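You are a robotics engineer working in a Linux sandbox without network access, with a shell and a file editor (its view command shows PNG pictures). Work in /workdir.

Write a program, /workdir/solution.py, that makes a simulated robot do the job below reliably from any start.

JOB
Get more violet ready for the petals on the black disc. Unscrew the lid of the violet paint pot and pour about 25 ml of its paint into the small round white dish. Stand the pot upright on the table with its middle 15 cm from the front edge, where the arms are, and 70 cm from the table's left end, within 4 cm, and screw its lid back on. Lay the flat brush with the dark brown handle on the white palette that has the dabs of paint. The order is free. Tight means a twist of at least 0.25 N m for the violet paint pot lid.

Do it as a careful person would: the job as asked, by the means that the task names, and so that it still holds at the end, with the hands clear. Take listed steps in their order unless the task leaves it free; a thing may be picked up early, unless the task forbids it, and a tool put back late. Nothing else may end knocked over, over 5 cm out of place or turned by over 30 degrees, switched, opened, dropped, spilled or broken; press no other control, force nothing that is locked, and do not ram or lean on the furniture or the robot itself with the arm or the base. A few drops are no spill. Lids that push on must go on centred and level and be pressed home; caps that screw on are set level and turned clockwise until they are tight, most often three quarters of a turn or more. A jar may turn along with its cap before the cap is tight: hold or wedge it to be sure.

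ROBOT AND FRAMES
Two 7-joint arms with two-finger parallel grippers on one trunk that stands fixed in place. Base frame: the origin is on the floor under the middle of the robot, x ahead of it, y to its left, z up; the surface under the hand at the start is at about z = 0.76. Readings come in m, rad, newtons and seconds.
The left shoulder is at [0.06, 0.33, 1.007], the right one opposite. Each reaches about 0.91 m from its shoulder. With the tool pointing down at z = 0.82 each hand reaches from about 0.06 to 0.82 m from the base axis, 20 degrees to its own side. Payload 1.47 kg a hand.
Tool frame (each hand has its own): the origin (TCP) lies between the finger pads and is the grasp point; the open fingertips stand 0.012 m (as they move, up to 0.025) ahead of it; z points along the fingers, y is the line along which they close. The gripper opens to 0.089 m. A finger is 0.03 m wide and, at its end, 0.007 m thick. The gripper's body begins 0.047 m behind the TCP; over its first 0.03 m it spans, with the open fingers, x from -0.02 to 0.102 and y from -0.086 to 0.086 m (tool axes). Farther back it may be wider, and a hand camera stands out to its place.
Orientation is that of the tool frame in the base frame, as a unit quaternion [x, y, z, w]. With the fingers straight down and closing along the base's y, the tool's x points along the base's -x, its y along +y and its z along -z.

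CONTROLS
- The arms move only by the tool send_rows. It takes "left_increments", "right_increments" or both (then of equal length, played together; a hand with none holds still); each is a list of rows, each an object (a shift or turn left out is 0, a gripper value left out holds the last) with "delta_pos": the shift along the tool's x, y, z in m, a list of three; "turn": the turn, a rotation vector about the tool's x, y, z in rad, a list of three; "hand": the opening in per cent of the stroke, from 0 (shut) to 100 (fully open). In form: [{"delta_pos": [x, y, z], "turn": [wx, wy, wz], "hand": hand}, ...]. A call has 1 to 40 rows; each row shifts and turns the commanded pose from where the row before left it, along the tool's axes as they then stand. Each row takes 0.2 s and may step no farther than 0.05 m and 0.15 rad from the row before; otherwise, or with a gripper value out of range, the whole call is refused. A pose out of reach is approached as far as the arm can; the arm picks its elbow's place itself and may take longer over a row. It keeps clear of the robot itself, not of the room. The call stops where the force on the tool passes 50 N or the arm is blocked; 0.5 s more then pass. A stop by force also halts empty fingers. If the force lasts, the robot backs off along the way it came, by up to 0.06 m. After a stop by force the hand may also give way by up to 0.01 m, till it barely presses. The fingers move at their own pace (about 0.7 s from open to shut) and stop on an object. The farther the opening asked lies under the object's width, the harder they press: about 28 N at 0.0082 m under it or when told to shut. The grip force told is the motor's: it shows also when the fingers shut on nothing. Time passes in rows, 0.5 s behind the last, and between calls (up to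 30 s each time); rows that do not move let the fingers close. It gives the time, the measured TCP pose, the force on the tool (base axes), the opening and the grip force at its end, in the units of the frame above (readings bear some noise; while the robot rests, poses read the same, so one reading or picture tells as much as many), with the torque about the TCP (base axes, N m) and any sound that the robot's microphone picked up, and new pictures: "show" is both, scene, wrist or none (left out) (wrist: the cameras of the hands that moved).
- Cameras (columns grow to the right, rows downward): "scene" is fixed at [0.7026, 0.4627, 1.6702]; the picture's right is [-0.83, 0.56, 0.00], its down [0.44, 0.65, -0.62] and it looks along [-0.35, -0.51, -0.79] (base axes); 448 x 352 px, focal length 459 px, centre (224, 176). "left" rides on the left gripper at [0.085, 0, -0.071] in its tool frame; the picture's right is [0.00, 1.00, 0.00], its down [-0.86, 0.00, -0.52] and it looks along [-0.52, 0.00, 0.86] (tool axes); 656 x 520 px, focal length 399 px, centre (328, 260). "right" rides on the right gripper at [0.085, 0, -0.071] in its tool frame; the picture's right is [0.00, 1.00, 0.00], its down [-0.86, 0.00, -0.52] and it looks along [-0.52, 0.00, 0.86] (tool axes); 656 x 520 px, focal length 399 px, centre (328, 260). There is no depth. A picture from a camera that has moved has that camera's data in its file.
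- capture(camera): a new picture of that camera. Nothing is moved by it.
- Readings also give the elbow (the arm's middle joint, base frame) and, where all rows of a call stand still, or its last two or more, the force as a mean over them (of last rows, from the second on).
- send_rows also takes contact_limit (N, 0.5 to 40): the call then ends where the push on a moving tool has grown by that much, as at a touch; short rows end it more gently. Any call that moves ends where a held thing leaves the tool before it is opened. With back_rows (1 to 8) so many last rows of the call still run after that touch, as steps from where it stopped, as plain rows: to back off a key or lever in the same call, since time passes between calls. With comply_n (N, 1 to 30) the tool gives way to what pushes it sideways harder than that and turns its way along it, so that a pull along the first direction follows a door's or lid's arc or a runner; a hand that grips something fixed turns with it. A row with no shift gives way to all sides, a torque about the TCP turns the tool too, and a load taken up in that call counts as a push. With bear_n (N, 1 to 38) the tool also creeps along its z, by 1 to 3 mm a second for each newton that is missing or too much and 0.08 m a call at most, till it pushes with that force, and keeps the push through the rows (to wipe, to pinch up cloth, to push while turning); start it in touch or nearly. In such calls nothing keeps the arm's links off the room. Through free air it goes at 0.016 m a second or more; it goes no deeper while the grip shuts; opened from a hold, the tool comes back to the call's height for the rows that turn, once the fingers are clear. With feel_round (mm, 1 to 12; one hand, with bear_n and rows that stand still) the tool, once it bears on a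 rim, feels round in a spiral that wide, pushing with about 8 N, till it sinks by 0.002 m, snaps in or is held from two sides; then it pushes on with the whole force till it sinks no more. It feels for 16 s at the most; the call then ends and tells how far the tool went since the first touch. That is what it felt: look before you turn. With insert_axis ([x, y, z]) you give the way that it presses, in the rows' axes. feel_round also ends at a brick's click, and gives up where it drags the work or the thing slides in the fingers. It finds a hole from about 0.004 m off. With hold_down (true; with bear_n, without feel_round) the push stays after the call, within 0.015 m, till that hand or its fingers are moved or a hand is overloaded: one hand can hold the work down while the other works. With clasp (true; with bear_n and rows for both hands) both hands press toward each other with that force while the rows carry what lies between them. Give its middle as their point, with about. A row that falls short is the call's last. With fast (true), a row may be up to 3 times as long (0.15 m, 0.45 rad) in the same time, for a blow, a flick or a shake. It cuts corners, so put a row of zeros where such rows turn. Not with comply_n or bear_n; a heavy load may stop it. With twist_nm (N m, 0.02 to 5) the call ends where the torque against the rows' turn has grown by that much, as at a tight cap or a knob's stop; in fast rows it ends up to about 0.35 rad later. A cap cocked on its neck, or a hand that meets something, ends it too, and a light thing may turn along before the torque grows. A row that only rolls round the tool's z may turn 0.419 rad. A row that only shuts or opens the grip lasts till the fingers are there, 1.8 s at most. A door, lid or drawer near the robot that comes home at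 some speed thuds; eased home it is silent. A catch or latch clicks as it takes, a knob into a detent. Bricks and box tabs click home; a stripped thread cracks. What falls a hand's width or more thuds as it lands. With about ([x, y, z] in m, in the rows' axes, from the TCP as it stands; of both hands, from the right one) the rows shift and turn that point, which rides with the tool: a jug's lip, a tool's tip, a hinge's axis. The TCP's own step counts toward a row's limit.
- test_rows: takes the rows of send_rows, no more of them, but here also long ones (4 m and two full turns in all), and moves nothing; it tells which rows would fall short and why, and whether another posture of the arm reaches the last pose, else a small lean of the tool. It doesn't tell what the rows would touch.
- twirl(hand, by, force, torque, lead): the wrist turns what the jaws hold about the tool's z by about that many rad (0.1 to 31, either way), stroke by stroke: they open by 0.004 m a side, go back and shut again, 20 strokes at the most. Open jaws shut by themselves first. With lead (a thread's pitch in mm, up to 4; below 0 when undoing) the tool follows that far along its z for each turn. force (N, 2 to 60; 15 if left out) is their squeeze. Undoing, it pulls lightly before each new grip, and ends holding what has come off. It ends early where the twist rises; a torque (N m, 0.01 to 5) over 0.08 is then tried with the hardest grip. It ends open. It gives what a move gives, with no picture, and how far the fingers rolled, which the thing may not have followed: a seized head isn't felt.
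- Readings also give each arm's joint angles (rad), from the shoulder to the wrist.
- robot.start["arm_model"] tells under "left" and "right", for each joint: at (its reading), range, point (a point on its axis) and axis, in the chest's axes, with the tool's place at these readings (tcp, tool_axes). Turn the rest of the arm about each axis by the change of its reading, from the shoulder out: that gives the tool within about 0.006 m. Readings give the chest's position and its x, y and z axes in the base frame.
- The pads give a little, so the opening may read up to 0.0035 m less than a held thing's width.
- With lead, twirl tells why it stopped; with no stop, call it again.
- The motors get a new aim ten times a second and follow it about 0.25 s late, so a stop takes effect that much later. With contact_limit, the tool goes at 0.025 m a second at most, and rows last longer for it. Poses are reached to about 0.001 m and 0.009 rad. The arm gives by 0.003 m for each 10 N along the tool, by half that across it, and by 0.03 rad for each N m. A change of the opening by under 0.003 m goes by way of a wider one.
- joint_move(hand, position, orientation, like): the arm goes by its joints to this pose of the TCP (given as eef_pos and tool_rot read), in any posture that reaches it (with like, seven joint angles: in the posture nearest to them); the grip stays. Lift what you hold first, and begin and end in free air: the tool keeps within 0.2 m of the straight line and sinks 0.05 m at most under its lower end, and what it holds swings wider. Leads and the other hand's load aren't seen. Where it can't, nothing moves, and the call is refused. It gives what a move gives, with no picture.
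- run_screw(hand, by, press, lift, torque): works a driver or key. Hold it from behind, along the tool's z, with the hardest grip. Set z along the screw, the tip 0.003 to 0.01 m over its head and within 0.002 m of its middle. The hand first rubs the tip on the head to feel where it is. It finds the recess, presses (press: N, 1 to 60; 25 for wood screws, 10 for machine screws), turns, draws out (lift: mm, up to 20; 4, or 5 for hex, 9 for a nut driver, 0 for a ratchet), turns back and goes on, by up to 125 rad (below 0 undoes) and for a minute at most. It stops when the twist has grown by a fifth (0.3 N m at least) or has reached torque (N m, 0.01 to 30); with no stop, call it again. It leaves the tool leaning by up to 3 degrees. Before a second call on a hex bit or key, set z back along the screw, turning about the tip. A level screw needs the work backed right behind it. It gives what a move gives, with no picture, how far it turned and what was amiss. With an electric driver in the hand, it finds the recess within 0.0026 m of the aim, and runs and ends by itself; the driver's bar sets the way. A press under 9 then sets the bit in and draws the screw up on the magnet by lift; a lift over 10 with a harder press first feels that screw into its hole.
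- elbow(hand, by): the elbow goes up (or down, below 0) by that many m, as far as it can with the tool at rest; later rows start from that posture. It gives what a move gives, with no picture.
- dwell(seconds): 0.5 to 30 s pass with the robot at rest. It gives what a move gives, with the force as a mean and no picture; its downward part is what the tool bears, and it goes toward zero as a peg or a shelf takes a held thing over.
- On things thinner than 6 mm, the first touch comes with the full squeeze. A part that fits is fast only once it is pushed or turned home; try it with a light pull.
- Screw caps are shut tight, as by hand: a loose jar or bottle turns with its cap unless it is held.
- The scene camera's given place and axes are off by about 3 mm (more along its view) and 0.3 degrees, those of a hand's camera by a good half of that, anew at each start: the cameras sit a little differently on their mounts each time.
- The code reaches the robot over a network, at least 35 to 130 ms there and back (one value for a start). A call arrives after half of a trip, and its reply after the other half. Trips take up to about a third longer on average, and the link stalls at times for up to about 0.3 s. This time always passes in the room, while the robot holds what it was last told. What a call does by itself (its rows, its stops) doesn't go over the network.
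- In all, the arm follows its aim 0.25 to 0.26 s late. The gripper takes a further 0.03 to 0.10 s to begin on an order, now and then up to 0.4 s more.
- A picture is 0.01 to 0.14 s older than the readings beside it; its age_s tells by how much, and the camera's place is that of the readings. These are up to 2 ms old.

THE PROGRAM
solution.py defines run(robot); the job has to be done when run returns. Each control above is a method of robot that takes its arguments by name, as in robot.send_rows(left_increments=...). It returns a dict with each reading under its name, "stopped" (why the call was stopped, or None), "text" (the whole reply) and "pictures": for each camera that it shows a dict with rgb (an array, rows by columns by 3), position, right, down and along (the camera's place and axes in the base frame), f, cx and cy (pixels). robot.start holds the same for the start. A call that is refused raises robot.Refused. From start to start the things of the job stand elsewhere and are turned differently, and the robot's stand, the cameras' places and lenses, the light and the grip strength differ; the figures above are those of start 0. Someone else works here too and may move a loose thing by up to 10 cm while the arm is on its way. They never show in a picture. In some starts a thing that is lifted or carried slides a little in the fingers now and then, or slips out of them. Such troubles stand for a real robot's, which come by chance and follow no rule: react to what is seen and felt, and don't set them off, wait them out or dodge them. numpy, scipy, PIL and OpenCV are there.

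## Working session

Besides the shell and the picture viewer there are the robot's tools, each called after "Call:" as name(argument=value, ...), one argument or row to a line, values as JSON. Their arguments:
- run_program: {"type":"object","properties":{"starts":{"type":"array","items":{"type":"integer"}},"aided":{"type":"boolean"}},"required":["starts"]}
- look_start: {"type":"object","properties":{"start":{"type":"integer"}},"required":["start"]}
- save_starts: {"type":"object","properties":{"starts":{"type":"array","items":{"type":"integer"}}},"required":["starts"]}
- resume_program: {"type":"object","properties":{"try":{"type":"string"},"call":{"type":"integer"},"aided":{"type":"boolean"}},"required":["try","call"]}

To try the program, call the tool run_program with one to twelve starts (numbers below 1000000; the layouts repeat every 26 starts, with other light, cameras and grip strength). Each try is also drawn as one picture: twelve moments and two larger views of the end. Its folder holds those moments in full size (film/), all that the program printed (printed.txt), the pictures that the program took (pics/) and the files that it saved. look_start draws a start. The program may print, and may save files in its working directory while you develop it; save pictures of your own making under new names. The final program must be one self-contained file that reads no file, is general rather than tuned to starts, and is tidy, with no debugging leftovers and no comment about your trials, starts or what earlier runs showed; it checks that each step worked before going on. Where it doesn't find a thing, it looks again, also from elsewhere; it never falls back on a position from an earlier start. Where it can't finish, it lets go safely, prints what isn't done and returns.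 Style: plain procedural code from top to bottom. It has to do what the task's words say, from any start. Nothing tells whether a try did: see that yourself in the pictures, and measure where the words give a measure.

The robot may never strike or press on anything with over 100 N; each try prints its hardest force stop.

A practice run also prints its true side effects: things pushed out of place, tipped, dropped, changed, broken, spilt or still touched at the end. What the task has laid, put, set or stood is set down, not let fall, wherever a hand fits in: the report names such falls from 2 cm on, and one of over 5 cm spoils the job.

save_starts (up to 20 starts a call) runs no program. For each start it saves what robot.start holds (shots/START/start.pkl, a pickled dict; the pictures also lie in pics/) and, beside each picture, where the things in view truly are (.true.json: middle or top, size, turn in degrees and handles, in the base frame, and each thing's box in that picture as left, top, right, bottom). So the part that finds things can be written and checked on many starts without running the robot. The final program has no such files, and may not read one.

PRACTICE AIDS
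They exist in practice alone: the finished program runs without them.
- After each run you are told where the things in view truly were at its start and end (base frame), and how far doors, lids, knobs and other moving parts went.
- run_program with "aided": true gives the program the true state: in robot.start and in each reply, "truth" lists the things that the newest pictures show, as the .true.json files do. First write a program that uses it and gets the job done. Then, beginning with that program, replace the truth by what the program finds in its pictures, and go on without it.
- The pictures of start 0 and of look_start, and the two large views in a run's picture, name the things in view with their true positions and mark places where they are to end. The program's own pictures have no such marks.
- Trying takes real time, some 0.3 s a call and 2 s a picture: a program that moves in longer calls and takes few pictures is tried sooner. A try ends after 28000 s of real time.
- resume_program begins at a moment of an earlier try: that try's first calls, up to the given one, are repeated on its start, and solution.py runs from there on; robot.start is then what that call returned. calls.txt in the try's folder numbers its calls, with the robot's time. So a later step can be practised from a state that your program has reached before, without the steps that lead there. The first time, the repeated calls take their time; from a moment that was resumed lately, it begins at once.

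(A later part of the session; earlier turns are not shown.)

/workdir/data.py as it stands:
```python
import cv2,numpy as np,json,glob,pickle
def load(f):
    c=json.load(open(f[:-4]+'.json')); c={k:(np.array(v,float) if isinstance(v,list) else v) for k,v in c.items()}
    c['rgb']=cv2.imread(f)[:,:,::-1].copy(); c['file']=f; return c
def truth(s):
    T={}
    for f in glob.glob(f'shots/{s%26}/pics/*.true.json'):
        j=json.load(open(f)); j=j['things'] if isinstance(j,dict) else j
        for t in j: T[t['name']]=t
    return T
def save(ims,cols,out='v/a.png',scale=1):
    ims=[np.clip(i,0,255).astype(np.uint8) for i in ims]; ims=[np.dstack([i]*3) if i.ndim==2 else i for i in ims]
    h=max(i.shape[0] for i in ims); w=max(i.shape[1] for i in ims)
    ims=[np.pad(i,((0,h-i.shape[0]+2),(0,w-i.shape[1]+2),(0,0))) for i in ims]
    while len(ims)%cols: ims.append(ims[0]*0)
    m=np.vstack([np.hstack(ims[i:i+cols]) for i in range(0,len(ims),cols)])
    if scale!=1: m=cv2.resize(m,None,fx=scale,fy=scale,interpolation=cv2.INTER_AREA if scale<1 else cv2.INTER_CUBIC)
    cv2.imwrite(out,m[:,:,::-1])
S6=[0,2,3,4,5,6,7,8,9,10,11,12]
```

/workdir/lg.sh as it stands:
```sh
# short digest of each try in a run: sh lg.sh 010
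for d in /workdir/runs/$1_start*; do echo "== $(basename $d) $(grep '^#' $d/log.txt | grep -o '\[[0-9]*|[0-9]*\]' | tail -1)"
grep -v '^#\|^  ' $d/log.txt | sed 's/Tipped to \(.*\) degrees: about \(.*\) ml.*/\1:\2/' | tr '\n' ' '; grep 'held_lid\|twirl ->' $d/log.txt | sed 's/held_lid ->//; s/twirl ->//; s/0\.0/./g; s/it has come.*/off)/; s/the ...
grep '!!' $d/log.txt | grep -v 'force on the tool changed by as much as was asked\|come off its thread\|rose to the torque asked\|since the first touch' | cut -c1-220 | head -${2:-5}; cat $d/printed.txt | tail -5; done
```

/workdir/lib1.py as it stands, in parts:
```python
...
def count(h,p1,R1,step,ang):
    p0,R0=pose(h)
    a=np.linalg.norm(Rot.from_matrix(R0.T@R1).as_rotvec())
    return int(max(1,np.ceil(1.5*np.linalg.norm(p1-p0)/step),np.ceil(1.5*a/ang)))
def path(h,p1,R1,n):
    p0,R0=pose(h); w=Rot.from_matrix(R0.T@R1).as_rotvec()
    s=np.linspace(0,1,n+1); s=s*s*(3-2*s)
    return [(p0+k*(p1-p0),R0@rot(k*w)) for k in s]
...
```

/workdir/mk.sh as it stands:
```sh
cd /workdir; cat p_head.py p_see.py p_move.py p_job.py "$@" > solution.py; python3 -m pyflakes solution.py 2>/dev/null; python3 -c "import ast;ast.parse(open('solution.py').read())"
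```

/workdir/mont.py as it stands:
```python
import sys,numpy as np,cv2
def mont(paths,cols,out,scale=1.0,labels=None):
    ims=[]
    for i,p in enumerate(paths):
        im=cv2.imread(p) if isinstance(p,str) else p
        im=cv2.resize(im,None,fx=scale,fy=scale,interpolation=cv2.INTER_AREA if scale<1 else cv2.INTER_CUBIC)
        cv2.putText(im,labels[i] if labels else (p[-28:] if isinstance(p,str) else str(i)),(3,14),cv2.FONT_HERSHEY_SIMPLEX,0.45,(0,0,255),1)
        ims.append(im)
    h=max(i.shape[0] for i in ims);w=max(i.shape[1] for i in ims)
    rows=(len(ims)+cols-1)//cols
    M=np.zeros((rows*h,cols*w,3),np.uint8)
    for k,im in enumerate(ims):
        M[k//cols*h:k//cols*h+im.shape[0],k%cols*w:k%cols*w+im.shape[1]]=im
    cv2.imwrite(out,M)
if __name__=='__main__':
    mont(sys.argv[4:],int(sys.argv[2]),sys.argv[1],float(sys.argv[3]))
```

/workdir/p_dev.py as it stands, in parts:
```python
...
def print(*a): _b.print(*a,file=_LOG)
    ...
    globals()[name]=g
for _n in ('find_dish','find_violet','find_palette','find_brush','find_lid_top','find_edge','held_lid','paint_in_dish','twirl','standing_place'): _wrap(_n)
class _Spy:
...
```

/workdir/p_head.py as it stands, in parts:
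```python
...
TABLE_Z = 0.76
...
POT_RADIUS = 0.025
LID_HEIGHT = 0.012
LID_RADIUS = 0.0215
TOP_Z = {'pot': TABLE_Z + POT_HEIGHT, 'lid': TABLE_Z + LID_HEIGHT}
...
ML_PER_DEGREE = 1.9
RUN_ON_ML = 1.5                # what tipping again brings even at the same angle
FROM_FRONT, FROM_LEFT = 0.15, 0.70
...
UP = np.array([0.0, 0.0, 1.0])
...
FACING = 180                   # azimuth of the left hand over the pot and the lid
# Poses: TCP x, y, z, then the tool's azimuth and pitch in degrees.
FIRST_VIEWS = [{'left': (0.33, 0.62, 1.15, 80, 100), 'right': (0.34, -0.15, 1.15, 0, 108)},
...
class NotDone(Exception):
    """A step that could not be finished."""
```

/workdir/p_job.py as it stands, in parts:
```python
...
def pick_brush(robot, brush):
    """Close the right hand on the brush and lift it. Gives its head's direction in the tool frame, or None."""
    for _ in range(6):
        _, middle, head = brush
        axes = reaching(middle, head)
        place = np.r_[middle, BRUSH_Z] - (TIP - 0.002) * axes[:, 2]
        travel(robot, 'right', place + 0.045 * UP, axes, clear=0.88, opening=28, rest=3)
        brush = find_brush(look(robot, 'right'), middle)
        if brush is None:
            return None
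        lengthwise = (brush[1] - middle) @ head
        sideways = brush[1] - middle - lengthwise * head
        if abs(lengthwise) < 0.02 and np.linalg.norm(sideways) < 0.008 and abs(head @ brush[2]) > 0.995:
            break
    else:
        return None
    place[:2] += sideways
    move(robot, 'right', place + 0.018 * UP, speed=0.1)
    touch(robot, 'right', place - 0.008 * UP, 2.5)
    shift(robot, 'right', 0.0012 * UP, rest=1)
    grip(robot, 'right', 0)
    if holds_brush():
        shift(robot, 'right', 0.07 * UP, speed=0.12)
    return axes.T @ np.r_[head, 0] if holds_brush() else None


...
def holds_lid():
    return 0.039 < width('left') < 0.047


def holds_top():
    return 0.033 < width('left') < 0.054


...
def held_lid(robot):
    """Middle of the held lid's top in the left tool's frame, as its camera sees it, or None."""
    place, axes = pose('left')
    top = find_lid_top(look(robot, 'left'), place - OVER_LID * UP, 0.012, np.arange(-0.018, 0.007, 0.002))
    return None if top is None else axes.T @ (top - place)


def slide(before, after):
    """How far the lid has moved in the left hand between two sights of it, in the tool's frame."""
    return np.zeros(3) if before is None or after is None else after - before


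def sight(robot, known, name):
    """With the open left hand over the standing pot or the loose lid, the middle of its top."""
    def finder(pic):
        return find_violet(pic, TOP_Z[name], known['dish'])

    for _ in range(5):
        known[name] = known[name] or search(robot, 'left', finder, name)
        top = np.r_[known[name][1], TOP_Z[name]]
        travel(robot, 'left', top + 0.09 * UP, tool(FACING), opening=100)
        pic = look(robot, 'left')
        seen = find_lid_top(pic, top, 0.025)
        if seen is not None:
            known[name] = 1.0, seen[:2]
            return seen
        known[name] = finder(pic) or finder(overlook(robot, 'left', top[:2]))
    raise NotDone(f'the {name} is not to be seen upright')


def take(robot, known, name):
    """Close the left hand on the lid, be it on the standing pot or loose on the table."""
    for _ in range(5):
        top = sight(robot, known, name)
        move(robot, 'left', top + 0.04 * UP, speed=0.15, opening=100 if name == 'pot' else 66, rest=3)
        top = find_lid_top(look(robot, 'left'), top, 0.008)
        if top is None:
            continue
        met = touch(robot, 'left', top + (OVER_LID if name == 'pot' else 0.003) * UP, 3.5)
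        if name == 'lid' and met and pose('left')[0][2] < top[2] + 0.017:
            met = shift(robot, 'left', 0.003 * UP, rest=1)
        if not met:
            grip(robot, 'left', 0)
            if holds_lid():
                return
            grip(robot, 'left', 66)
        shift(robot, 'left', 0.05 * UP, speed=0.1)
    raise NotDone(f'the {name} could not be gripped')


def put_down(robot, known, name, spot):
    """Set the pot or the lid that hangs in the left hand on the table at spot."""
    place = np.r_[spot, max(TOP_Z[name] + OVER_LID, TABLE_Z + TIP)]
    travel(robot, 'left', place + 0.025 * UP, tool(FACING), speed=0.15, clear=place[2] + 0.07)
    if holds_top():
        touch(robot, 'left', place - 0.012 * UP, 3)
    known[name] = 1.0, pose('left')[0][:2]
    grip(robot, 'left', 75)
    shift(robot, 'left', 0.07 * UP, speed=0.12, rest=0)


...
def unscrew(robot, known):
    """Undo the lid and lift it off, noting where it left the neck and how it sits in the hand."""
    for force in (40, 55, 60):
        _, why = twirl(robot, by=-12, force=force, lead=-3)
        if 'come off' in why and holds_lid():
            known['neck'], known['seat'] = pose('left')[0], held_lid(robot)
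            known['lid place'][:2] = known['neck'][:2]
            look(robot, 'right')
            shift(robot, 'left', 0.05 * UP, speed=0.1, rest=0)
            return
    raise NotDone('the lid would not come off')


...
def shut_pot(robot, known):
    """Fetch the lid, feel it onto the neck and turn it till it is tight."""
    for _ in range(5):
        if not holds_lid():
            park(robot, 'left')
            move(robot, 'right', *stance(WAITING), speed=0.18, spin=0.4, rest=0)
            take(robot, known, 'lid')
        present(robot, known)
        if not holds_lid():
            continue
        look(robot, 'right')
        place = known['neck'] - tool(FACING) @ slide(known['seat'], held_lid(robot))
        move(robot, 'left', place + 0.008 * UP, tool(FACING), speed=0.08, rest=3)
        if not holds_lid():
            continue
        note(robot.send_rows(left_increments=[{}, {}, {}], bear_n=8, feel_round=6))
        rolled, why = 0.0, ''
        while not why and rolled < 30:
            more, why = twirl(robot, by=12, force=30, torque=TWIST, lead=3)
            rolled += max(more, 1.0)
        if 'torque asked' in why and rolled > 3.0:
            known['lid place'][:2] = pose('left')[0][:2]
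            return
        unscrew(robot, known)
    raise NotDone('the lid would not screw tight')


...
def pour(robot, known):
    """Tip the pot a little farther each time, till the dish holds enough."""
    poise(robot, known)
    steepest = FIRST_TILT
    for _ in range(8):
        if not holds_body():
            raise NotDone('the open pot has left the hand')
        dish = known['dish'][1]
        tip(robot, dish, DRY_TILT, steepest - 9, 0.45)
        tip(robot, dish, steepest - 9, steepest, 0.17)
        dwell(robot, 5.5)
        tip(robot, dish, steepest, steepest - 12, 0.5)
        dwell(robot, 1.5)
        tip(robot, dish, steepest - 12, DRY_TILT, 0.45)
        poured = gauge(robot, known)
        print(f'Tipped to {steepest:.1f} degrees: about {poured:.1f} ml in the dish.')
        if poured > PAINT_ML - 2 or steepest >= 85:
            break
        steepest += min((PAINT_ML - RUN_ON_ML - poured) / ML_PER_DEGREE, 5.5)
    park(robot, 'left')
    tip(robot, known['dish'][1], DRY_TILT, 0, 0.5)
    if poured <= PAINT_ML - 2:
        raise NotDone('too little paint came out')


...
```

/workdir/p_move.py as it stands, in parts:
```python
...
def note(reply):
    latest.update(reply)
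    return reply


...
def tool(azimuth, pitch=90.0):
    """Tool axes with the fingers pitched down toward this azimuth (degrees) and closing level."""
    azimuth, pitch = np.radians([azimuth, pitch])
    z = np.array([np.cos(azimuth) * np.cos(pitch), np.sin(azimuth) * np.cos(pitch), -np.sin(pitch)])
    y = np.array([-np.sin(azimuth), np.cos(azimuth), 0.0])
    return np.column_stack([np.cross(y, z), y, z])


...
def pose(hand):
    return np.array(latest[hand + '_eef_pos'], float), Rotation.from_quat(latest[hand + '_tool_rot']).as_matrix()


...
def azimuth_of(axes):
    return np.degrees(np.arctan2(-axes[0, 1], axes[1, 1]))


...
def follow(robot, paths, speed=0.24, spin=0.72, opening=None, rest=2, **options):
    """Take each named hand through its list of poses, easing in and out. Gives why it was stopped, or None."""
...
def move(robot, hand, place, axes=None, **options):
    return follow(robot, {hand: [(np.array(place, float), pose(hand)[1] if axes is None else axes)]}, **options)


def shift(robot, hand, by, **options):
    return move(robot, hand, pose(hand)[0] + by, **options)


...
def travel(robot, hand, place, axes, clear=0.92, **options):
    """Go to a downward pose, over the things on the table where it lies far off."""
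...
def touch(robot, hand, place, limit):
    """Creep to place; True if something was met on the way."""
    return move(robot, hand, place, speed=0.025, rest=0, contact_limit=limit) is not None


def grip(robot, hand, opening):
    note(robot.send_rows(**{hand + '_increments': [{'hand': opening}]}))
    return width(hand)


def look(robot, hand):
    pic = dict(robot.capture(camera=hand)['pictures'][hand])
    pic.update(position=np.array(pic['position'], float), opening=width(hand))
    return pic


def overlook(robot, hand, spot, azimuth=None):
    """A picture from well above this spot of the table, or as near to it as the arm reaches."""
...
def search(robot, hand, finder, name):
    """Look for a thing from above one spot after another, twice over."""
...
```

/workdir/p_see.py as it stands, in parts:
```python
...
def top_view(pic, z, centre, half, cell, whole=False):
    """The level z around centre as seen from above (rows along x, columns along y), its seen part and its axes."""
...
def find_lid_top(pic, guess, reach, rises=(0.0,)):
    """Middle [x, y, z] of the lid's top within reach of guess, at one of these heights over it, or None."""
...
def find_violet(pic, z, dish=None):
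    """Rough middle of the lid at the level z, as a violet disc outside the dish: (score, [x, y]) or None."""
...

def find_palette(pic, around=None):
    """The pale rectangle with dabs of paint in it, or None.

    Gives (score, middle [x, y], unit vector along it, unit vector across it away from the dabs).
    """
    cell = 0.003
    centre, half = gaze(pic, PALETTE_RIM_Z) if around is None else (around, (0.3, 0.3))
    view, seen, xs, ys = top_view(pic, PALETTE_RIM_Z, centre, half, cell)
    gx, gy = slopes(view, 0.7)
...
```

Call:
run_program(
  starts=[43,46,56,59],
)

```text
start 43: the program ran to its end; ended at 341 s after 111 calls; force stops 0; side effects: none; picture: runs/010_start43/film.png
truly, at the start (base frame, m): violet paint pot middle [0.42, 0.2, 0.795], turned -90.0 degrees; mixing dish middle [0.456, 0.025, 0.774], turned 92.0 degrees; craft table top [0.588, 0.0, 0.76], turned -90.0 degrees; brown flat brush middle [0.69, -0.042, 0.765], turned 121.0 degrees; paint palette middle [0.594, -0.197, 0.765], turned -89.0 degrees; violet paint pot lid middle [0.42, 0.2, 0.827], turned -90.0 degrees; turntable plate middle [0.6, 0.33, 0.801], turned to -0.0 degrees (shut 0.0, open 360.0); painting turntable middle [0.6, 0.33, 0.776], turned -90.0 degrees; yellow wide brush middle [0.56, 0.459, 0.765], turned 3.0 degrees; yellow wide brush bristles middle [0.653, 0.464, 0.766], turned to 0.3 degrees (shut 0.0, open 65.0); old silver disc middle [0.54, 0.58, 0.761], turned -78.0 degrees; half-painted disc middle [0.646, -0.019, 0.761], turned 12.0 degrees; brown flat brush bristles middle [0.645, 0.032, 0.766], turned to 0.2 degrees (shut 0.0, open 65.0); bouquet disc middle [0.69, 0.135, 0.761], turned -90.0 degrees; stirring stick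 middle [0.77, 0.335, 0.761], turned -82.0 degrees
truly, at the end (base frame, m): violet paint pot middle [0.338, 0.1, 0.795], turned -58.0 degrees; mixing dish middle [0.456, 0.025, 0.774], turned 92.0 degrees; craft table top [0.588, 0.0, 0.76], turned -90.0 degrees; brown flat brush middle [0.587, -0.211, 0.766], turned 0.0 degrees; paint palette middle [0.594, -0.197, 0.765], turned -89.0 degrees; rinse jar middle [0.67, -0.365, 0.805], turned -90.0 degrees; brown flat brush bristles middle [0.673, -0.211, 0.767], turned to 0.2 degrees (shut 0.0, open 65.0); paint rag middle [0.537, -0.416, 0.761], its own corners [[0.456, -0.349, 0.761], [0.475, -0.496, 0.763], [0.617, -0.481, 0.767], [0.604, -0.336, 0.762]], 100% lying open; half-painted disc middle [0.646, -0.019, 0.761], turned 12.0 degrees; turntable plate middle [0.6, 0.33, 0.801], turned to -0.0 degrees (shut 0.0, open 360.0); blue round brush bristles middle [0.809, -0.204, 0.764], turned to 0.3 degrees (shut 0.0, open 65.0); violet paint pot lid middle [0.338, 0.1, 0.827], turned -146.0 degrees; painting turntable middle [0.6, 0.33, 0.776], turned -90.0 degrees; blue paint pot lid middle [0.891, -0.14, 0.827], turned -100.0 degrees; brush pot middle [0.83, -0.42, 0.807], turned -90.0 degrees; black paint pot lid middle [0.915, -0.215, 0.827], turned -93.0 degrees
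truly, parts that move: turntable plate turns from 0 (shut) to 360 (open) degrees: -0 at the start, -0 to -0 on the way, -0 at the end; yellow wide brush bristles turns from 0 (shut) to 65 (open) degrees: 0.3 at the start, 0.3 to 0.3 on the way, 0.3 at the end; brown flat brush bristles turns from 0 (shut) to 65 (open) degrees: 0.2 at the start, 0.2 to 0.2 on the way, 0.2 at the end; blue round brush bristles turns from 0 (shut) to 65 (open) degrees: 0.3 at the start, 0.3 to 0.3 on the way, 0.3 at the end

start 46: the program ran to its end; ended at 1251 s after 204 calls; force stops 0; side effects: none; picture: runs/010_start46/film.png
truly, at the start (base frame, m): violet paint pot middle [0.42, 0.2, 0.795], turned -90.0 degrees; mixing dish middle [0.236, 0.079, 0.774], turned -25.0 degrees; craft table top [0.588, 0.0, 0.76], turned -90.0 degrees; brown flat brush middle [0.69, -0.042, 0.765], turned 121.0 degrees; paint palette middle [0.594, -0.197, 0.765], turned -89.0 degrees; violet paint pot lid middle [0.42, 0.2, 0.827], turned -90.0 degrees; turntable plate middle [0.6, 0.33, 0.801], turned to -0.0 degrees (shut 0.0, open 360.0); painting turntable middle [0.6, 0.33, 0.776], turned -90.0 degrees; half-painted disc middle [0.646, -0.019, 0.761], turned 12.0 degrees; yellow wide brush middle [0.56, 0.459, 0.765], turned 3.0 degrees; brown flat brush bristles middle [0.645, 0.032, 0.766], turned to 0.2 degrees (shut 0.0, open 65.0); bouquet disc middle [0.69, 0.135, 0.761], turned -90.0 degrees
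truly, at the end (base frame, m): violet paint pot middle [0.365, 0.103, 0.795], turned -83.0 degrees; mixing dish middle [0.236, 0.079, 0.774], turned -25.0 degrees; craft table top [0.588, 0.0, 0.76], turned -90.0 degrees; brown flat brush middle [0.607, -0.209, 0.766], turned 0.0 degrees; paint palette middle [0.594, -0.197, 0.765], turned -89.0 degrees; rinse jar middle [0.67, -0.365, 0.805], turned -90.0 degrees; brown flat brush bristles middle [0.693, -0.209, 0.767], turned to 0.2 degrees (shut 0.0, open 65.0); paint rag middle [0.537, -0.416, 0.761], its own corners [[0.456, -0.349, 0.761], [0.475, -0.496, 0.763], [0.617, -0.482, 0.767], [0.604, -0.336, 0.762]], 100% lying open; half-painted disc middle [0.646, -0.019, 0.761], turned 12.0 degrees; yellow wide brush middle [0.56, 0.459, 0.765], turned 3.0 degrees; turntable plate middle [0.6, 0.33, 0.801], turned to -0.0 degrees (shut 0.0, open 360.0); blue round brush bristles middle [0.809, -0.204, 0.764], turned to 0.3 degrees (shut 0.0, open 65.0); violet paint pot lid middle [0.425, 0.189, 0.766], turned 132.0 degrees; blue round brush middle [0.805, -0.119, 0.764], turned -87.0 degrees; old silver disc middle [0.54, 0.58, 0.761], turned -78.0 degrees; painting turntable middle [0.6, 0.33, 0.776], turned -90.0 degrees
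truly, parts that move: turntable plate turns from 0 (shut) to 360 (open) degrees: -0 at the start, -0 to -0 on the way, -0 at the end; brown flat brush bristles turns from 0 (shut) to 65 (open) degrees: 0.2 at the start, 0.2 to 0.2 on the way, 0.2 at the end; blue round brush bristles turns from 0 (shut) to 65 (open) degrees: 0.3 at the start, 0.3 to 0.3 on the way, 0.3 at the end; yellow wide brush bristles turns from 0 (shut) to 65 (open) degrees: 0.3 at the start, 0.3 to 0.3 on the way, 0.3 at the end

start 56: the program ran to its end; ended at 336 s after 118 calls; force stops 0; side effects: none; picture: runs/010_start56/film.png
truly, at the start (base frame, m): violet paint pot middle [0.42, 0.2, 0.795], turned -90.0 degrees; mixing dish middle [0.545, 0.154, 0.774], turned -24.0 degrees; craft table top [0.588, 0.0, 0.76], turned -90.0 degrees; brown flat brush middle [0.69, -0.042, 0.765], turned 121.0 degrees; paint palette middle [0.404, -0.15, 0.765], turned 132.0 degrees; violet paint pot lid middle [0.42, 0.2, 0.827], turned -90.0 degrees; turntable plate middle [0.6, 0.33, 0.801], turned to -0.0 degrees (shut 0.0, open 360.0); half-painted disc middle [0.646, -0.019, 0.761], turned 12.0 degrees; brown flat brush bristles middle [0.645, 0.032, 0.766], turned to 0.2 degrees (shut 0.0, open 65.0); painting turntable middle [0.6, 0.33, 0.776], turned -90.0 degrees; yellow wide brush middle [0.56, 0.459, 0.765], turned 3.0 degrees
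truly, at the end (base frame, m): violet paint pot middle [0.337, 0.1, 0.795], turned -71.0 degrees; mixing dish middle [0.545, 0.154, 0.774], turned -24.0 degrees; craft table top [0.588, 0.0, 0.76], turned -90.0 degrees; brown flat brush middle [0.381, -0.132, 0.766], turned 43.0 degrees; paint palette middle [0.405, -0.15, 0.765], turned 132.0 degrees; brown flat brush bristles middle [0.444, -0.074, 0.767], turned to 0.2 degrees (shut 0.0, open 65.0); violet paint pot lid middle [0.337, 0.1, 0.827], turned -137.0 degrees; yellow wide brush middle [0.56, 0.459, 0.765], turned 3.0 degrees; turntable plate middle [0.6, 0.33, 0.801], turned to -0.0 degrees (shut 0.0, open 360.0); old silver disc middle [0.54, 0.58, 0.761], turned -78.0 degrees; paint rag middle [0.537, -0.416, 0.761], its own corners [[0.456, -0.349, 0.761], [0.475, -0.496, 0.763], [0.617, -0.482, 0.767], [0.604, -0.336, 0.762]], 100% lying open; painting turntable middle [0.6, 0.33, 0.776], turned -90.0 degrees; rinse jar middle [0.67, -0.365, 0.805], turned -90.0 degrees
truly, parts that move: turntable plate turns from 0 (shut) to 360 (open) degrees: -0 at the start, -0 to -0 on the way, -0 at the end; brown flat brush bristles turns from 0 (shut) to 65 (open) degrees: 0.2 at the start, 0.2 to 0.2 on the way, 0.2 at the end; lamp head turns from -20 (shut) to 50 (open) degrees: 14 at the start, 14 to 14 on the way, 14 at the end; blue round brush bristles turns from 0 (shut) to 65 (open) degrees: 0.3 at the start, 0.3 to 0.3 on the way, 0.3 at the end; yellow wide brush bristles turns from 0 (shut) to 65 (open) degrees: 0.3 at the start, 0.3 to 0.3 on the way, 0.3 at the end

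start 59: the program ran to its end; ended at 317 s after 111 calls; force stops 0; side effects: none; picture: runs/010_start59/film.png
truly, at the start (base frame, m): violet paint pot middle [0.42, 0.25, 0.795], turned -90.0 degrees; mixing dish middle [0.311, 0.064, 0.774], turned -167.0 degrees; craft table top [0.588, 0.05, 0.76], turned -90.0 degrees; brown flat brush middle [0.69, 0.008, 0.765], turned 121.0 degrees; paint palette middle [0.38, -0.142, 0.765], turned -86.0 degrees; violet paint pot lid middle [0.42, 0.25, 0.827], turned -90.0 degrees; turntable plate middle [0.6, 0.38, 0.801], turned to -0.0 degrees (shut 0.0, open 360.0); painting turntable middle [0.6, 0.38, 0.776], turned -90.0 degrees; yellow wide brush middle [0.56, 0.509, 0.765], turned 3.0 degrees; yellow wide brush bristles middle [0.653, 0.514, 0.766], turned to 0.3 degrees (shut 0.0, open 65.0); old silver disc middle [0.54, 0.63, 0.761], turned -78.0 degrees; half-painted disc middle [0.646, 0.031, 0.761], turned 12.0 degrees; brown flat brush bristles middle [0.645, 0.082, 0.766], turned to 0.2 degrees (shut 0.0, open 65.0); bouquet disc middle [0.69, 0.185, 0.761], turned -90.0 degrees
truly, at the end (base frame, m): violet paint pot middle [0.341, 0.149, 0.795], turned -60.0 degrees; mixing dish middle [0.311, 0.064, 0.774], turned -167.0 degrees; craft table top [0.588, 0.05, 0.76], turned -90.0 degrees; brown flat brush middle [0.378, -0.162, 0.766], turned 5.0 degrees; paint palette middle [0.38, -0.142, 0.765], turned -86.0 degrees; brown flat brush bristles middle [0.464, -0.154, 0.767], turned to 0.2 degrees (shut 0.0, open 65.0); violet paint pot lid middle [0.341, 0.149, 0.827], turned -142.0 degrees; turntable plate middle [0.6, 0.38, 0.801], turned to -0.0 degrees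 (shut 0.0, open 360.0); yellow wide brush middle [0.56, 0.509, 0.765], turned 3.0 degrees; paint rag middle [0.537, -0.366, 0.761], its own corners [[0.456, -0.299, 0.761], [0.475, -0.446, 0.763], [0.617, -0.432, 0.767], [0.604, -0.286, 0.762]], 100% lying open; painting turntable middle [0.6, 0.38, 0.776], turned -90.0 degrees; old silver disc middle [0.54, 0.63, 0.761], turned -78.0 degrees; rinse jar middle [0.67, -0.315, 0.805], turned -90.0 degrees
truly, parts that move: turntable plate turns from 0 (shut) to 360 (open) degrees: -0 at the start, -0 to -0 on the way, -0 at the end; yellow wide brush bristles turns from 0 (shut) to 65 (open) degrees: 0.3 at the start, 0.3 to 0.3 on the way, 0.3 at the end; brown flat brush bristles turns from 0 (shut) to 65 (open) degrees: 0.2 at the start, 0.2 to 0.2 on the way, 0.2 at the end; blue round brush bristles turns from 0 (shut) to 65 (open) degrees: 0.3 at the start, 0.3 to 0.3 on the way, 0.3 at the end
```

```bash
cd /workdir; sh lg.sh 010 4 | cut -c1-330; sed -n '/unscrew/,$p' runs/010_start46/log.txt | grep -v ' pic \|tip<\|dwell<' | cut -c1-170 | head -75
```

```text
== 010_start43 [341|933]
60.0:12.3 65.5:16.0 69.4:23.4  [-0. -0. .028] [.011 .001 .017] (5.6030 off) [-.034 .007 .055] [.019 .003 .084] (10.8560 tight)
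== 010_start46 [1251|3346]
60.0:12.7 65.5:16.8 69.0:21.7 69.9:25.8 Not done (shut pot): the lid would not screw tight Not done (stand pot): the pot is not to be seen upright  [-.022 -.013 .057] [-.011 -.013 .048] (5.5150 off) [-.069 -.012 .109] [-.053 -.013 .173] (12.0080 ) (12.0080 ) (12.0080 ) (4.7120 off) None None (12.0080 ) (12.0080 ) (12.0080 ) (4.7
#48 [142|314] travel<put_down L[0.4195, 0.2001, 0.8188] az-174 q4 2.55 q7 0.45 w0.0001 F1 !! stopped in row 24 (left hand): the held thing left the tool; the commanded pose is now the measured one
#166 [1174|3209] travel<put_down L[0.4173, 0.1981, 0.9383] az-70 q4 2.36 q7 1.67 w0.0 F0 !! heard: thud stopped in row 18 (left hand): the held thing left the tool; the commanded pose is now the measured one
== 010_start56 [336|1036]
60.0:12.4 65.5:18.5 68.1:23.0 68.4:23.6  [-.024 -.018 .07 ] [-.022 -.021 .061] (6.4750 off) [-.015 .001 .087] [-.004 -.019 .131] (4.3630 tight)
== 010_start59 [317|903]
60.0:13.2 65.4:18.5 68.0:24.2  [-.045 -.001 .098] [-.033 -.007 .087] (6.6500 off) [-.014 -.005 .081] [-.051 -.003 .145] (4.6250 tight)
#42 [130|285] twirl<unscrew L[0.4204, 0.2004, 0.9748] az-43 q4 2.33 q7 2.60 w0.0437 F0 !! stopped: it has come off its thread and is still held
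  twirl -> (5.5150 it has come off its thread and is still held)
  find_lid_top -> [0.4248 0.1949 0.9639]
  held_lid -> [-0.0069 -0.0012  0.0109]
#45 [132|292] shift<unscrew L[0.4207, 0.2007, 1.0249] az-43 q4 2.20 q7 2.59 w0.0437 F1
#46 [133|294] lay_lid_aside<open_pot L[0.4207, 0.2006, 1.0246] az-43 q4 2.21 q7 2.59 w0.0437 F1
#47 [136|302] lay_lid_aside<open_pot R[0.46, -0.1405, 0.9301] az90 q4 2.33 q7 0.45 w0.0494 F2
#48 [142|314] travel<put_down L[0.4195, 0.2001, 0.8188] az-174 q4 2.55 q7 0.45 w0.0001 F1 !! stopped in row 24 (left hand): the held thing left the tool; the commanded po
#49 [143|317] grip<put_down L[0.4195, 0.2, 0.8187] az-174 q4 2.55 q7 0.45 w0.0662 F1
#50 [144|320] shift<put_down L[0.4197, 0.2001, 0.8891] az-174 q4 2.48 q7 0.41 w0.0662 F1
#51 [145|322] shift<travel L[0.4202, 0.2002, 0.9199] az-174 q4 2.43 q7 0.40 w0.0662 F1
#52 [148|328] travel<park L[0.3381, 0.4197, 1.1009] az150 q4 2.20 q7 -0.67 w0.0662 F1
#53 [154|344] poise<pour R[0.2509, 0.0394, 0.8561] az110 q4 2.64 q7 0.67 w0.0493 F2
#54 [160|375] travel<poise L[0.2384, 0.156, 0.9752] az-90 q4 2.70 q7 1.54 w0.0886 F1
  find_dish -> (0.6273 [0.2334 0.0791])
  find_dish -> (0.6281 [0.2334 0.079 ])
  paint_in_dish -> (12.7339 False)
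Tipped to 60.0 degrees: about 12.7 ml in the dish.
  find_dish -> (0.6349 [0.2334 0.0789])
  paint_in_dish -> (16.8472 True)
Tipped to 65.5 degrees: about 16.8 ml in the dish.
  find_dish -> (0.6427 [0.2333 0.0789])
  paint_in_dish -> (21.7306 True)
Tipped to 69.0 degrees: about 21.7 ml in the dish.
  find_dish -> (0.6327 [0.2334 0.079 ])
  paint_in_dish -> (25.8348 True)
Tipped to 69.9 degrees: about 25.8 ml in the dish.
#84 [226|768] travel<park L[0.3404, 0.4196, 1.0988] az150 q4 2.20 q7 -0.70 w0.0886 F1
#86 [230|779] travel<park L[0.3396, 0.4209, 1.1] az150 q4 2.20 q7 -0.70 w0.0886 F1
#87 [233|785] shut_pot<attempt R[0.4601, -0.1391, 0.9295] az90 q4 2.33 q7 0.46 w0.0493 F2
#88 [236|792] travel<sight L[0.4218, 0.2004, 0.8615] az-180 q4 2.51 q7 0.31 w0.0886 F1
  find_lid_top -> None
  find_violet -> (1.0000 [0.4496 0.2162])
#90 [237|796] shift<travel L[0.4212, 0.201, 0.92] az-180 q4 2.43 q7 0.29 w0.0886 F0
#91 [239|799] travel<sight L[0.4496, 0.2151, 0.8615] az-180 q4 2.43 q7 0.27 w0.0886 F1
  find_lid_top -> [0.4486 0.2168 0.772 ]
#93 [241|803] take<shut_pot L[0.4491, 0.217, 0.8127] az-180 q4 2.48 q7 0.30 w0.0591 F0
  find_lid_top -> None
#95 [242|808] travel<sight L[0.4481, 0.2172, 0.8618] az180 q4 2.44 q7 0.26 w0.0889 F0
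  find_lid_top -> [0.4485 0.2173 0.772 ]
#97 [244|812] take<shut_pot L[0.4488, 0.2173, 0.8128] az180 q4 2.48 q7 0.29 w0.0589 F0
  find_lid_top -> [0.4481 0.2169 0.772 ]
#99 [247|818] touch<take L[0.448, 0.2174, 0.7811] az180 q4 2.49 q7 0.33 w0.0589 F2 !! stopped in row 11 (left hand): the force on the tool changed by as much as was asked
#100 [248|820] shift<take L[0.4482, 0.2174, 0.7842] az180 q4 2.49 q7 0.32 w0.0589 F1
#101 [250|823] grip<take L[0.4483, 0.2173, 0.7843] az180 q4 2.49 q7 0.32 w0.0438 F1
#102 [252|828] shift<travel L[0.4476, 0.2172, 1.0198] az180 q4 2.15 q7 0.22 w0.0438 F0
#103 [253|831] travel<present L[0.4207, 0.2001, 1.0241] az180 q4 2.20 q7 0.27 w0.0438 F1
#104 [257|842] present<shut_pot R[0.4206, 0.1993, 0.912] az90 q4 2.10 q7 0.49 w0.0493 F2
  find_lid_top -> [0.4157 0.2015 1.0073]
  held_lid -> [-0.0053 -0.0013  0.0173]
#107 [260|851] shut_pot<attempt L[0.4182, 0.2002, 0.9899] az-180 q4 2.29 q7 0.27 w0.0438 F0
#108 [278|910] shut_pot<attempt L[0.4216, 0.2055, 0.9759] az-180 q4 2.32 q7 0.26 w0.0438 F9 !! the left tool went since the first touch: [0.0027, 0.0052, 0.0021]
#109 [320|1030] twirl<shut_pot L[0.42, 0.2044, 0.9764] az32 q4 2.32 q7 -2.21 w0.0644 F0
  twirl -> (12.0080 )
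#110 [370|1152] twirl<shut_pot L[0.4188, 0.2045, 0.9767] az65 q4 2.32 q7 -1.65 w0.0644 F2
  twirl -> (12.0080 )
#111 [421|1282] twirl<shut_pot L[0.4183, 0.205, 0.9763] az98 q4 2.32 q7 -1.09 w0.0644 F1
  twirl -> (12.0080 )
#112 [431|1311] twirl<unscrew L[0.4187, 0.2038, 0.9829] az7 q4 2.25 q7 3.00 w0.0435 F0 !! stopped: it has come off its thread and is still held
  twirl -> (4.7120 it has come off its thread and is still held)
  find_lid_top -> None
  held_lid -> None
#115 [433|1320] shift<unscrew L[0.4187, 0.2044, 1.0328] az7 q4 2.12 q7 2.95 w0.0435 F0
#116 [441|1341] travel<present L[0.4191, 0.2049, 1.0261] az-180 q4 2.20 q7 0.11 w0.0435 F0
  find_lid_top -> None
  held_lid -> None
#119 [443|1350] shut_pot<attempt L[0.4187, 0.2031, 0.9911] az180 q4 2.28 q7 0.11 w0.0435 F1
#120 [461|1406] shut_pot<attempt L[0.416, 0.2069, 0.975] az177 q4 2.33 q7 0.06 w0.0435 F10 !! the left tool went since the first touch: [-0.003, 0.0042, 0.0018]
#121 [503|1513] twirl<shut_pot L[0.4191, 0.2046, 0.9764] az30 q4 2.33 q7 -2.28 w0.0644 F1
  twirl -> (12.0080 )
#122 [553|1623] twirl<shut_pot L[0.4191, 0.2058, 0.9759] az62 q4 2.33 q7 -1.71 w0.0642 F1
  twirl -> (12.0080 )
#123 [604|1745] twirl<shut_pot L[0.4203, 0.2039, 0.9767] az95 q4 2.33 q7 -1.15 w0.0642 F1
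  twirl -> (12.0080 )
#124 [614|1774] twirl<unscrew L[0.4198, 0.2033, 0.9825] az5 q4 2.27 q7 3.01 w0.0433 F1 !! stopped: it has come off its thread and is still held
```

```bash
cd /workdir; cat > cp.py <<'EOF'
# pictures by call number: python3 cp.py run_start n1 n2 ... -> file names
import sys,glob,re
def pics(d):
    ns=[int(m.group(1)) for l in open(f'/workdir/runs/{d}/log.txt') if (m:=re.match(r'#(\d+) pic',l))]
    fs=[f for f in sorted(glob.glob(f'/workdir/runs/{d}/pics/*.png')) if '/000_' not in f]
    return dict(zip(ns,fs))
if __name__=='__main__':
    p=pics(sys.argv[1]); print(' '.join(p[int(n)] for n in sys.argv[2:]))
EOF
sed -n '/Tipped to 69.4/,/hand_back/p' runs/010_start43/log.txt | cut -c1-190; python3 mont.py v/a.png 3 0.66 $(python3 cp.py 010_start46 89 92 98 106) $(python3 - <<'EOF'
import sys; sys.path.insert(0,'.')
from cp import pics
p=pics('010_start43'); ks=[k for k in p if k>75]; print(p[ks[0]],p[ks[1]])
EOF
)
```

```text
Tipped to 69.4 degrees: about 23.4 ml in the dish.
#78 [213|682] travel<park L[0.3382, 0.4203, 1.1008] az150 q4 2.20 q7 -0.56 w0.0887 F1
#79 [216|690] tip<pour R[0.4554, 0.0099, 0.9293] az90 q4 2.34 q7 0.54 w0.0491 F1
#80 [217|691] travel<park L[0.3401, 0.42, 1.0999] az150 q4 2.20 q7 -0.57 w0.0887 F1
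#81 [219|695] shut_pot<attempt R[0.4605, -0.1402, 0.9297] az90 q4 2.33 q7 0.45 w0.0491 F1
#82 [222|700] travel<sight L[0.4212, 0.2016, 0.862] az-180 q4 2.51 q7 0.35 w0.0887 F1
#83 pic left
  find_lid_top -> [0.4159 0.2032 0.772 ]
#84 [224|703] take<shut_pot L[0.4143, 0.2029, 0.8116] az-180 q4 2.58 q7 0.36 w0.0589 F1
#85 pic left
  find_lid_top -> [0.4153 0.2031 0.772 ]
#86 [227|708] touch<take L[0.4158, 0.2015, 0.7814] az-180 q4 2.58 q7 0.36 w0.0589 F2 !! stopped in row 10 (left hand): the force on the tool changed by as much as was asked; the commanded po
#87 [228|711] shift<take L[0.4164, 0.2023, 0.7843] az-180 q4 2.58 q7 0.36 w0.0589 F1
#88 [229|713] grip<take L[0.4159, 0.2018, 0.7843] az-180 q4 2.58 q7 0.36 w0.0434 F1
#89 [232|718] travel<present L[0.4197, 0.2015, 1.0264] az-180 q4 2.20 q7 0.34 w0.0434 F1
#90 [237|727] present<shut_pot R[0.4215, 0.2007, 0.914] az90 q4 2.10 q7 0.57 w0.0491 F1
#91 pic right
#92 pic left
  find_lid_top -> [0.4216 0.2012 1.0177]
  held_lid -> [0.0019 0.0003 0.0084]
#93 [240|734] shut_pot<attempt L[0.4125, 0.2008, 0.9867] az-180 q4 2.32 q7 0.34 w0.0434 F1
#94 [258|773] shut_pot<attempt L[0.4087, 0.199, 0.9796] az-178 q4 2.36 q7 0.41 w0.0434 F9 !! the left tool went since the first touch: [-0.0053, -0.0011, 0.0015]
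#95 [308|872] twirl<shut_pot L[0.4205, 0.1989, 0.9792] az132 q4 2.32 q7 -0.49 w0.0653 F1 !! stopped: the twist at the wrist rose to the torque asked for
  twirl -> (10.8560 the twist at the wrist rose to the torque asked for)
#96 [309|874] grip<hand_back L[0.4205, 0.1989, 0.9792] az132 q4 2.32 q7 -0.49 w0.0643 F0
```

View /workdir/v/a.png

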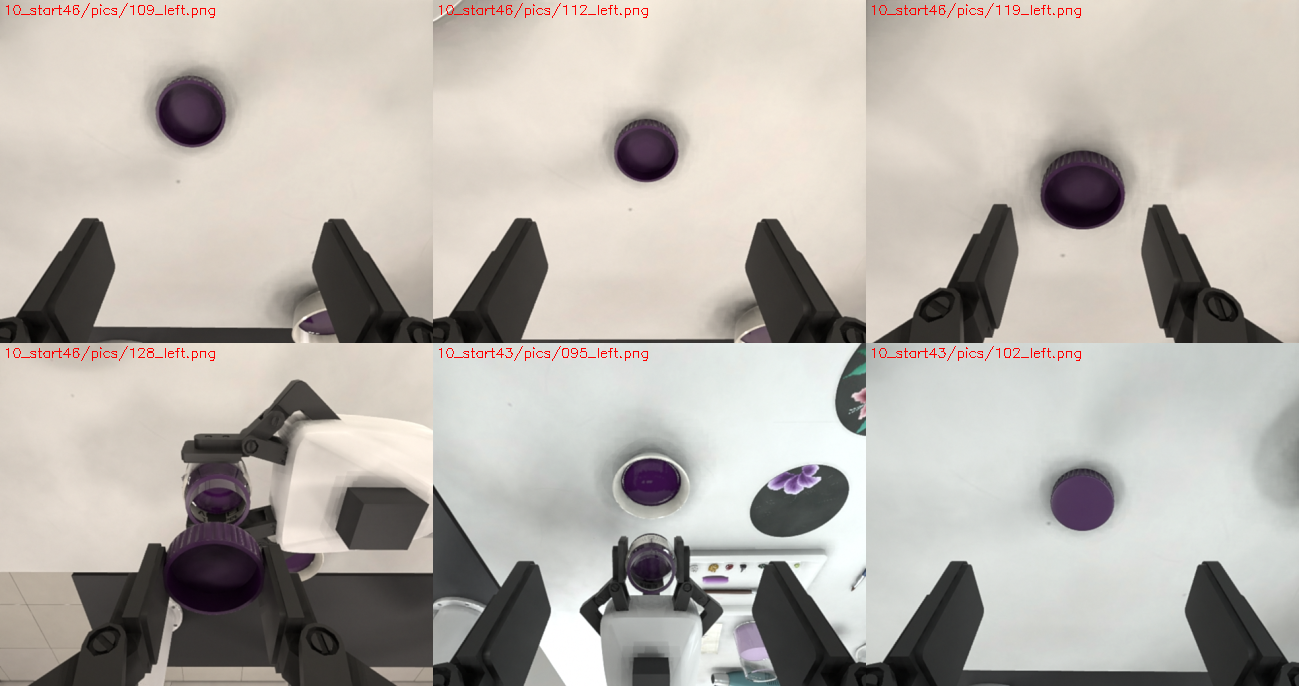

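```bash
cd /workdir; cat > t_up.py <<'EOF'
import sys,re
from data import *
from cp import pics
exec(open('p_head.py').read()+open('p_see.py').read())
np.set_printoptions(precision=4,suppress=True)
for d in sys.argv[1:]:
    P=pics(d); L=open(f'runs/{d}/log.txt').read().split('\n'); out=[]
    for k,l in enumerate(L):
        m=re.match(r'#(\d+) .*travel<sight L\[.*, (0.8[56]\d*|0.9[12]\d*)\]',l)
        if not m or int(m.group(1))+1 not in P: continue
        c=load(P[int(m.group(1))+1]); c['opening']=0.088; z=0.7735 if float(m.group(2))<0.9 else 0.8335
        r=find_violet(c,z)
        if r is None: out.append(f'{m.group(1)}:none'); continue
        t=find_lid_top(c,np.r_[r[1],z],0.01)
        view,_,xs,ys=top_view(c,z,r[1],(0.022,0.022),0.0006,whole=True)
        g=cv2.GaussianBlur(np.log(view.mean(2)+0.02),(0,0),1.0)
        inside=np.hypot(xs[:,None]-r[1][0],ys[None]-r[1][1])<0.0165
        out.append(f'{m.group(1)}:{"lid" if z<0.8 else "pot"} sp{np.ptp(np.percentile(g[inside],[5,90])):.2f} d{None if t is None else np.round((r[1]-t[:2])*1e3,1)}')
    print(d,' | '.join(out[:9]))
EOF
python3 t_up.py 010_start46 010_start43 010_start56 010_start59; grep -c . runs/010_start46/calls.txt; sed -n '85,88p' runs/010_start46/calls.txt | cut -c1-100; sed -n '/^#3[0-9] /p' runs/010_start46/log.txt | cut -c1-120
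```

```text
010_start46 28:pot sp0.05 d[4.  0.1] | 88:lid sp1.30 dNone | 91:lid sp1.30 d[ 1.8 -1.5] | 95:lid sp1.27 d[-3.  -0.3] | 180:pot sp0.34 d[ 1.5 -0.6] | 184:pot sp0.35 d[ 1.3 -2.7] | 188:pot sp0.36 d[ 1.6 -3.1] | 192:pot sp0.33 d[ 1.8 -2.3] | 196:pot sp0.35 d[ 1.7 -3.1]
010_start43 28:pot sp0.04 d[ 3.3 -0.3] | 82:lid sp0.02 d[ 2.  -1.8] | 105:pot sp0.03 d[ 4.1 -0.2]
010_start56 28:pot sp0.04 d[ 4.  -0.4] | 89:lid sp0.02 d[ 1.4 -1.1] | 112:pot sp0.02 d[ 4.3 -0.7]
010_start59 28:pot sp0.03 d[ 3.  -0.8] | 82:lid sp0.03 d[ 0.3 -1.1] | 105:pot sp0.03 d[3.4 0.2]
204
85 228.7 s send_rows
86 229.7 s send_rows
87 232.8 s send_rows
88 236.2 s send_rows
#30 [79|171] take<hand_over L[0.4181, 0.2017, 0.8738] az-180 q4 2.50 q7 0.31 w0.0888 F1
#31 pic left
#32 [82|178] touch<take L[0.4197, 0.2007, 0.8389] az-180 q4 2.54 q7 0.33 w0.0888 F1
#33 [84|181] grip<take L[0.4196, 0.2007, 0.839] az-180 q4 2.54 q7 0.33 w0.0436 F1
#34 pic left
#35 [87|190] hand_over<attempt L[0.4193, 0.2003, 0.964] az-180 q4 2.35 q7 0.30 w0.0436 F1
#36 pic left
#37 [91|199] hand_over<attempt R[0.4213, 0.1406, 0.9124] az90 q4 2.24 q7 0.49 w0.0888 F1
#38 [95|207] touch<hand_over R[0.421, 0.2001, 0.9125] az90 q4 2.10 q7 0.52 w0.0888 F0
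#39 [96|210] grip<hand_over R[0.42, 0.2002, 0.9127] az90 q4 2.10 q7 0.53 w0.0494 F2
```

```bash
cd /workdir; python3 - <<'EOF'
def edit(fn):
    class E:
        def __enter__(s): s.t=open(fn).read(); return s
        def __exit__(s,*a):
            if a[0] is None: open(fn,'w').write(s.t)
        def rep(s,a,b):
            assert s.t.count(a)==1,(s.t.count(a),a)
            s.t=s.t.replace(a,b)
        def sub(s,a,b,new):
            i=s.t.index(a); k=s.t.index(b,i) if b else len(s.t)
            s.t=s.t[:i]+new+s.t[k:]
    return E()
open('ed.py','w').write('''def edit(fn):
    class E:
        def __enter__(s): s.t=open(fn).read(); return s
        def __exit__(s,*a):
            if a[0] is None: open(fn,'w').write(s.t)
        def rep(s,a,b):
            assert s.t.count(a)==1,(s.t.count(a),a)
            s.t=s.t.replace(a,b)
        def sub(s,a,b,new):
            i=s.t.index(a); k=s.t.index(b,i) if b else len(s.t)
            s.t=s.t[:i]+new+s.t[k:]
    return E()
''')
with edit('p_head.py') as e:
    e.rep("LID_HEIGHT = 0.012","LID_HEIGHT = 0.0135")
    e.rep("RUN_ON_ML = 1.5 ","RUN_ON_ML = 0.5 ")
    e.rep("# Poses: TCP","LOW_PITCH = 68                 # pitch of the left hand on a thing that it is to tip over by a quarter turn\n# Poses: TCP")
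with edit('p_see.py') as e:
    e.rep("def find_palette(",'''def is_hollow(pic, middle):
    """Whether the lid here shows its shadowed inside rather than its even top."""
    view, _, xs, ys = top_view(pic, TOP_Z['lid'], middle, (LID_RADIUS, LID_RADIUS), 0.0006, whole=True)
    grey = cv2.GaussianBlur(np.log(view.mean(2) + 0.02), (0, 0), 1.0)
    inside = np.hypot(xs[:, None] - middle[0], ys[None, :] - middle[1]) < 0.77 * LID_RADIUS
    return np.ptp(np.percentile(grey[inside], [5, 90])) > 0.45


def find_palette(''')
with edit('p_job.py') as e:
    e.sub("def sight(","def take(",'''def quarter_turn(robot, hold, spot, height):
    """Tip over what the left hand holds at hold (tool frame) and set it down at spot, its middle at this height."""
    middle, axes = np.r_[spot, TABLE_Z + height], tool(90, LOW_PITCH + 90)
    shift(robot, 'left', 0.03 * UP, speed=0.1, rest=0)
    travel(robot, 'left', middle + 0.035 * UP - tool(90, LOW_PITCH) @ hold, tool(90, LOW_PITCH), speed=0.15, clear=0.87, rest=0)
    move(robot, 'left', middle + 0.025 * UP - axes @ hold, axes, spin=0.6)
    if holds_top():
        touch(robot, 'left', middle - 0.008 * UP - axes @ hold, 2)
        shift(robot, 'left', 0.0008 * UP, rest=1)
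    return holds_top()


def leave(robot):
    """Open the leaning left hand and take it up and away from what it has set down."""
    grip(robot, 'left', 75)
    place, axes = pose('left')
    place = place - 0.04 * axes[:, 2] + 0.04 * UP
    follow(robot, {'left': [(place, axes), (place + 0.06 * UP, tool(90))]}, speed=0.15, rest=0)


def turn_lid_over(robot, known):
    """Bring the lid from its back onto its edge, and with a new grip from there onto its rim."""
    first, second = np.array([0.005, 0.0, 0.022]), np.array([-0.005, 0.0, 0.018])
    axes, spot = tool(90, LOW_PITCH), np.minimum(known['home'], [0.43, 0.25])
    place = np.r_[known['lid'][1], TABLE_Z + LID_HEIGHT / 2] - axes @ first
    travel(robot, 'left', place + 0.025 * UP, axes, opening=66, rest=3)
    touch(robot, 'left', place - 0.01 * UP, 2.5)
    shift(robot, 'left', 0.003 * UP, rest=1)
    grip(robot, 'left', 0)
    if holds_lid() and quarter_turn(robot, first, spot, LID_RADIUS):
        known['lid'] = 1.0, spot
        grip(robot, 'left', 58)
        middle = np.r_[spot, TABLE_Z + LID_RADIUS]
        swing = [tool(90, LOW_PITCH + pitch) for pitch in range(90, -1, -15)]
        follow(robot, {'left': [(middle - axes @ second, axes) for axes in swing]}, speed=0.1, spin=0.6, rest=3)
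        grip(robot, 'left', 0)
        if holds_lid():
            quarter_turn(robot, second, spot, LID_HEIGHT / 2)
    leave(robot)


def sight(robot, known, name):
    """With the open left hand over the standing pot or the loose lid, the middle of its top."""
    def finder(pic):
        return find_violet(pic, TOP_Z[name], known['dish'])

    for _ in range(8):
        known[name] = known[name] or search(robot, 'left', finder, name)
        top = np.r_[known[name][1], TOP_Z[name]]
        travel(robot, 'left', top + 0.09 * UP, tool(FACING), clear=0.86, opening=100)
        pic = look(robot, 'left')
        known[name] = finder(pic)
        if known[name] is None:
            known[name] = finder(overlook(robot, 'left', top[:2]))
        elif np.linalg.norm(known[name][1] - top[:2]) < 0.02:
            seen = find_lid_top(pic, top, 0.025)
            if name == 'lid' and is_hollow(pic, known[name][1]):
                turn_lid_over(robot, known)
            elif seen is not None:
                return seen
    raise NotDone(f'the {name} is not to be seen upright')


''')
    e.rep('''    travel(robot, 'left', place + 0.025 * UP, tool(FACING), speed=0.15, clear=place[2] + 0.07)''','''    axes = pose('left')[1] if np.linalg.norm(pose('left')[0][:2] - spot) < 0.03 else tool(FACING)
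    travel(robot, 'left', place + 0.025 * UP, tool(azimuth_of(axes)), speed=0.15, clear=place[2] + 0.07)''')
    e.rep('''            known['neck'], known['seat'] = pose('left')[0], held_lid(robot)
            known['lid place'][:2] = known['neck'][:2]
''','''            known['neck'], known['seat'] = pose('left'), held_lid(robot)
''')
    e.rep('''        look(robot, 'right')
        place = known['neck'] - tool(FACING) @ slide(known['seat'], held_lid(robot))
        move(robot, 'left', place + 0.008 * UP, tool(FACING), speed=0.08, rest=3)
''','''        look(robot, 'right')
        place, axes = known['neck']
        place, axes = place - axes @ slide(known['seat'], held_lid(robot)), tool(azimuth_of(axes) - 12)
        travel(robot, 'left', place + 0.025 * UP, axes, speed=0.1, rest=0)
        move(robot, 'left', place + 0.008 * UP, axes, speed=0.08, rest=3)
''')
    e.rep("/ ML_PER_DEGREE, 5.5)","/ ML_PER_DEGREE, 6.5)")
    e.rep("rolled < 30:","rolled < 20:")
with edit('p_dev.py') as e:
    e.rep("'held_lid',","'held_lid','is_hollow',")
EOF
cat > p_exp.py <<'EOF'


def run(robot):
    note(robot.start)
    known = {'home': np.array([0.4196, 0.2007]), 'dish': (1, np.array([0.236, 0.079])), 'lid': (1, np.array([0.42, 0.2]))}
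    top = sight(robot, known, 'lid')
    print('TOP', top)
    # practice the other way round as well
    known['lid'] = 1, top[:2] + [0.003, 0.002]
    turn_lid_over(robot, known)
    known['lid'] = 1, known['lid'][1] + [0.0, 0.004]
    print('TOP', sight(robot, known, 'lid'))
EOF
sh mk.sh p_exp.py p_dev.py
```

```text
(no output)
```

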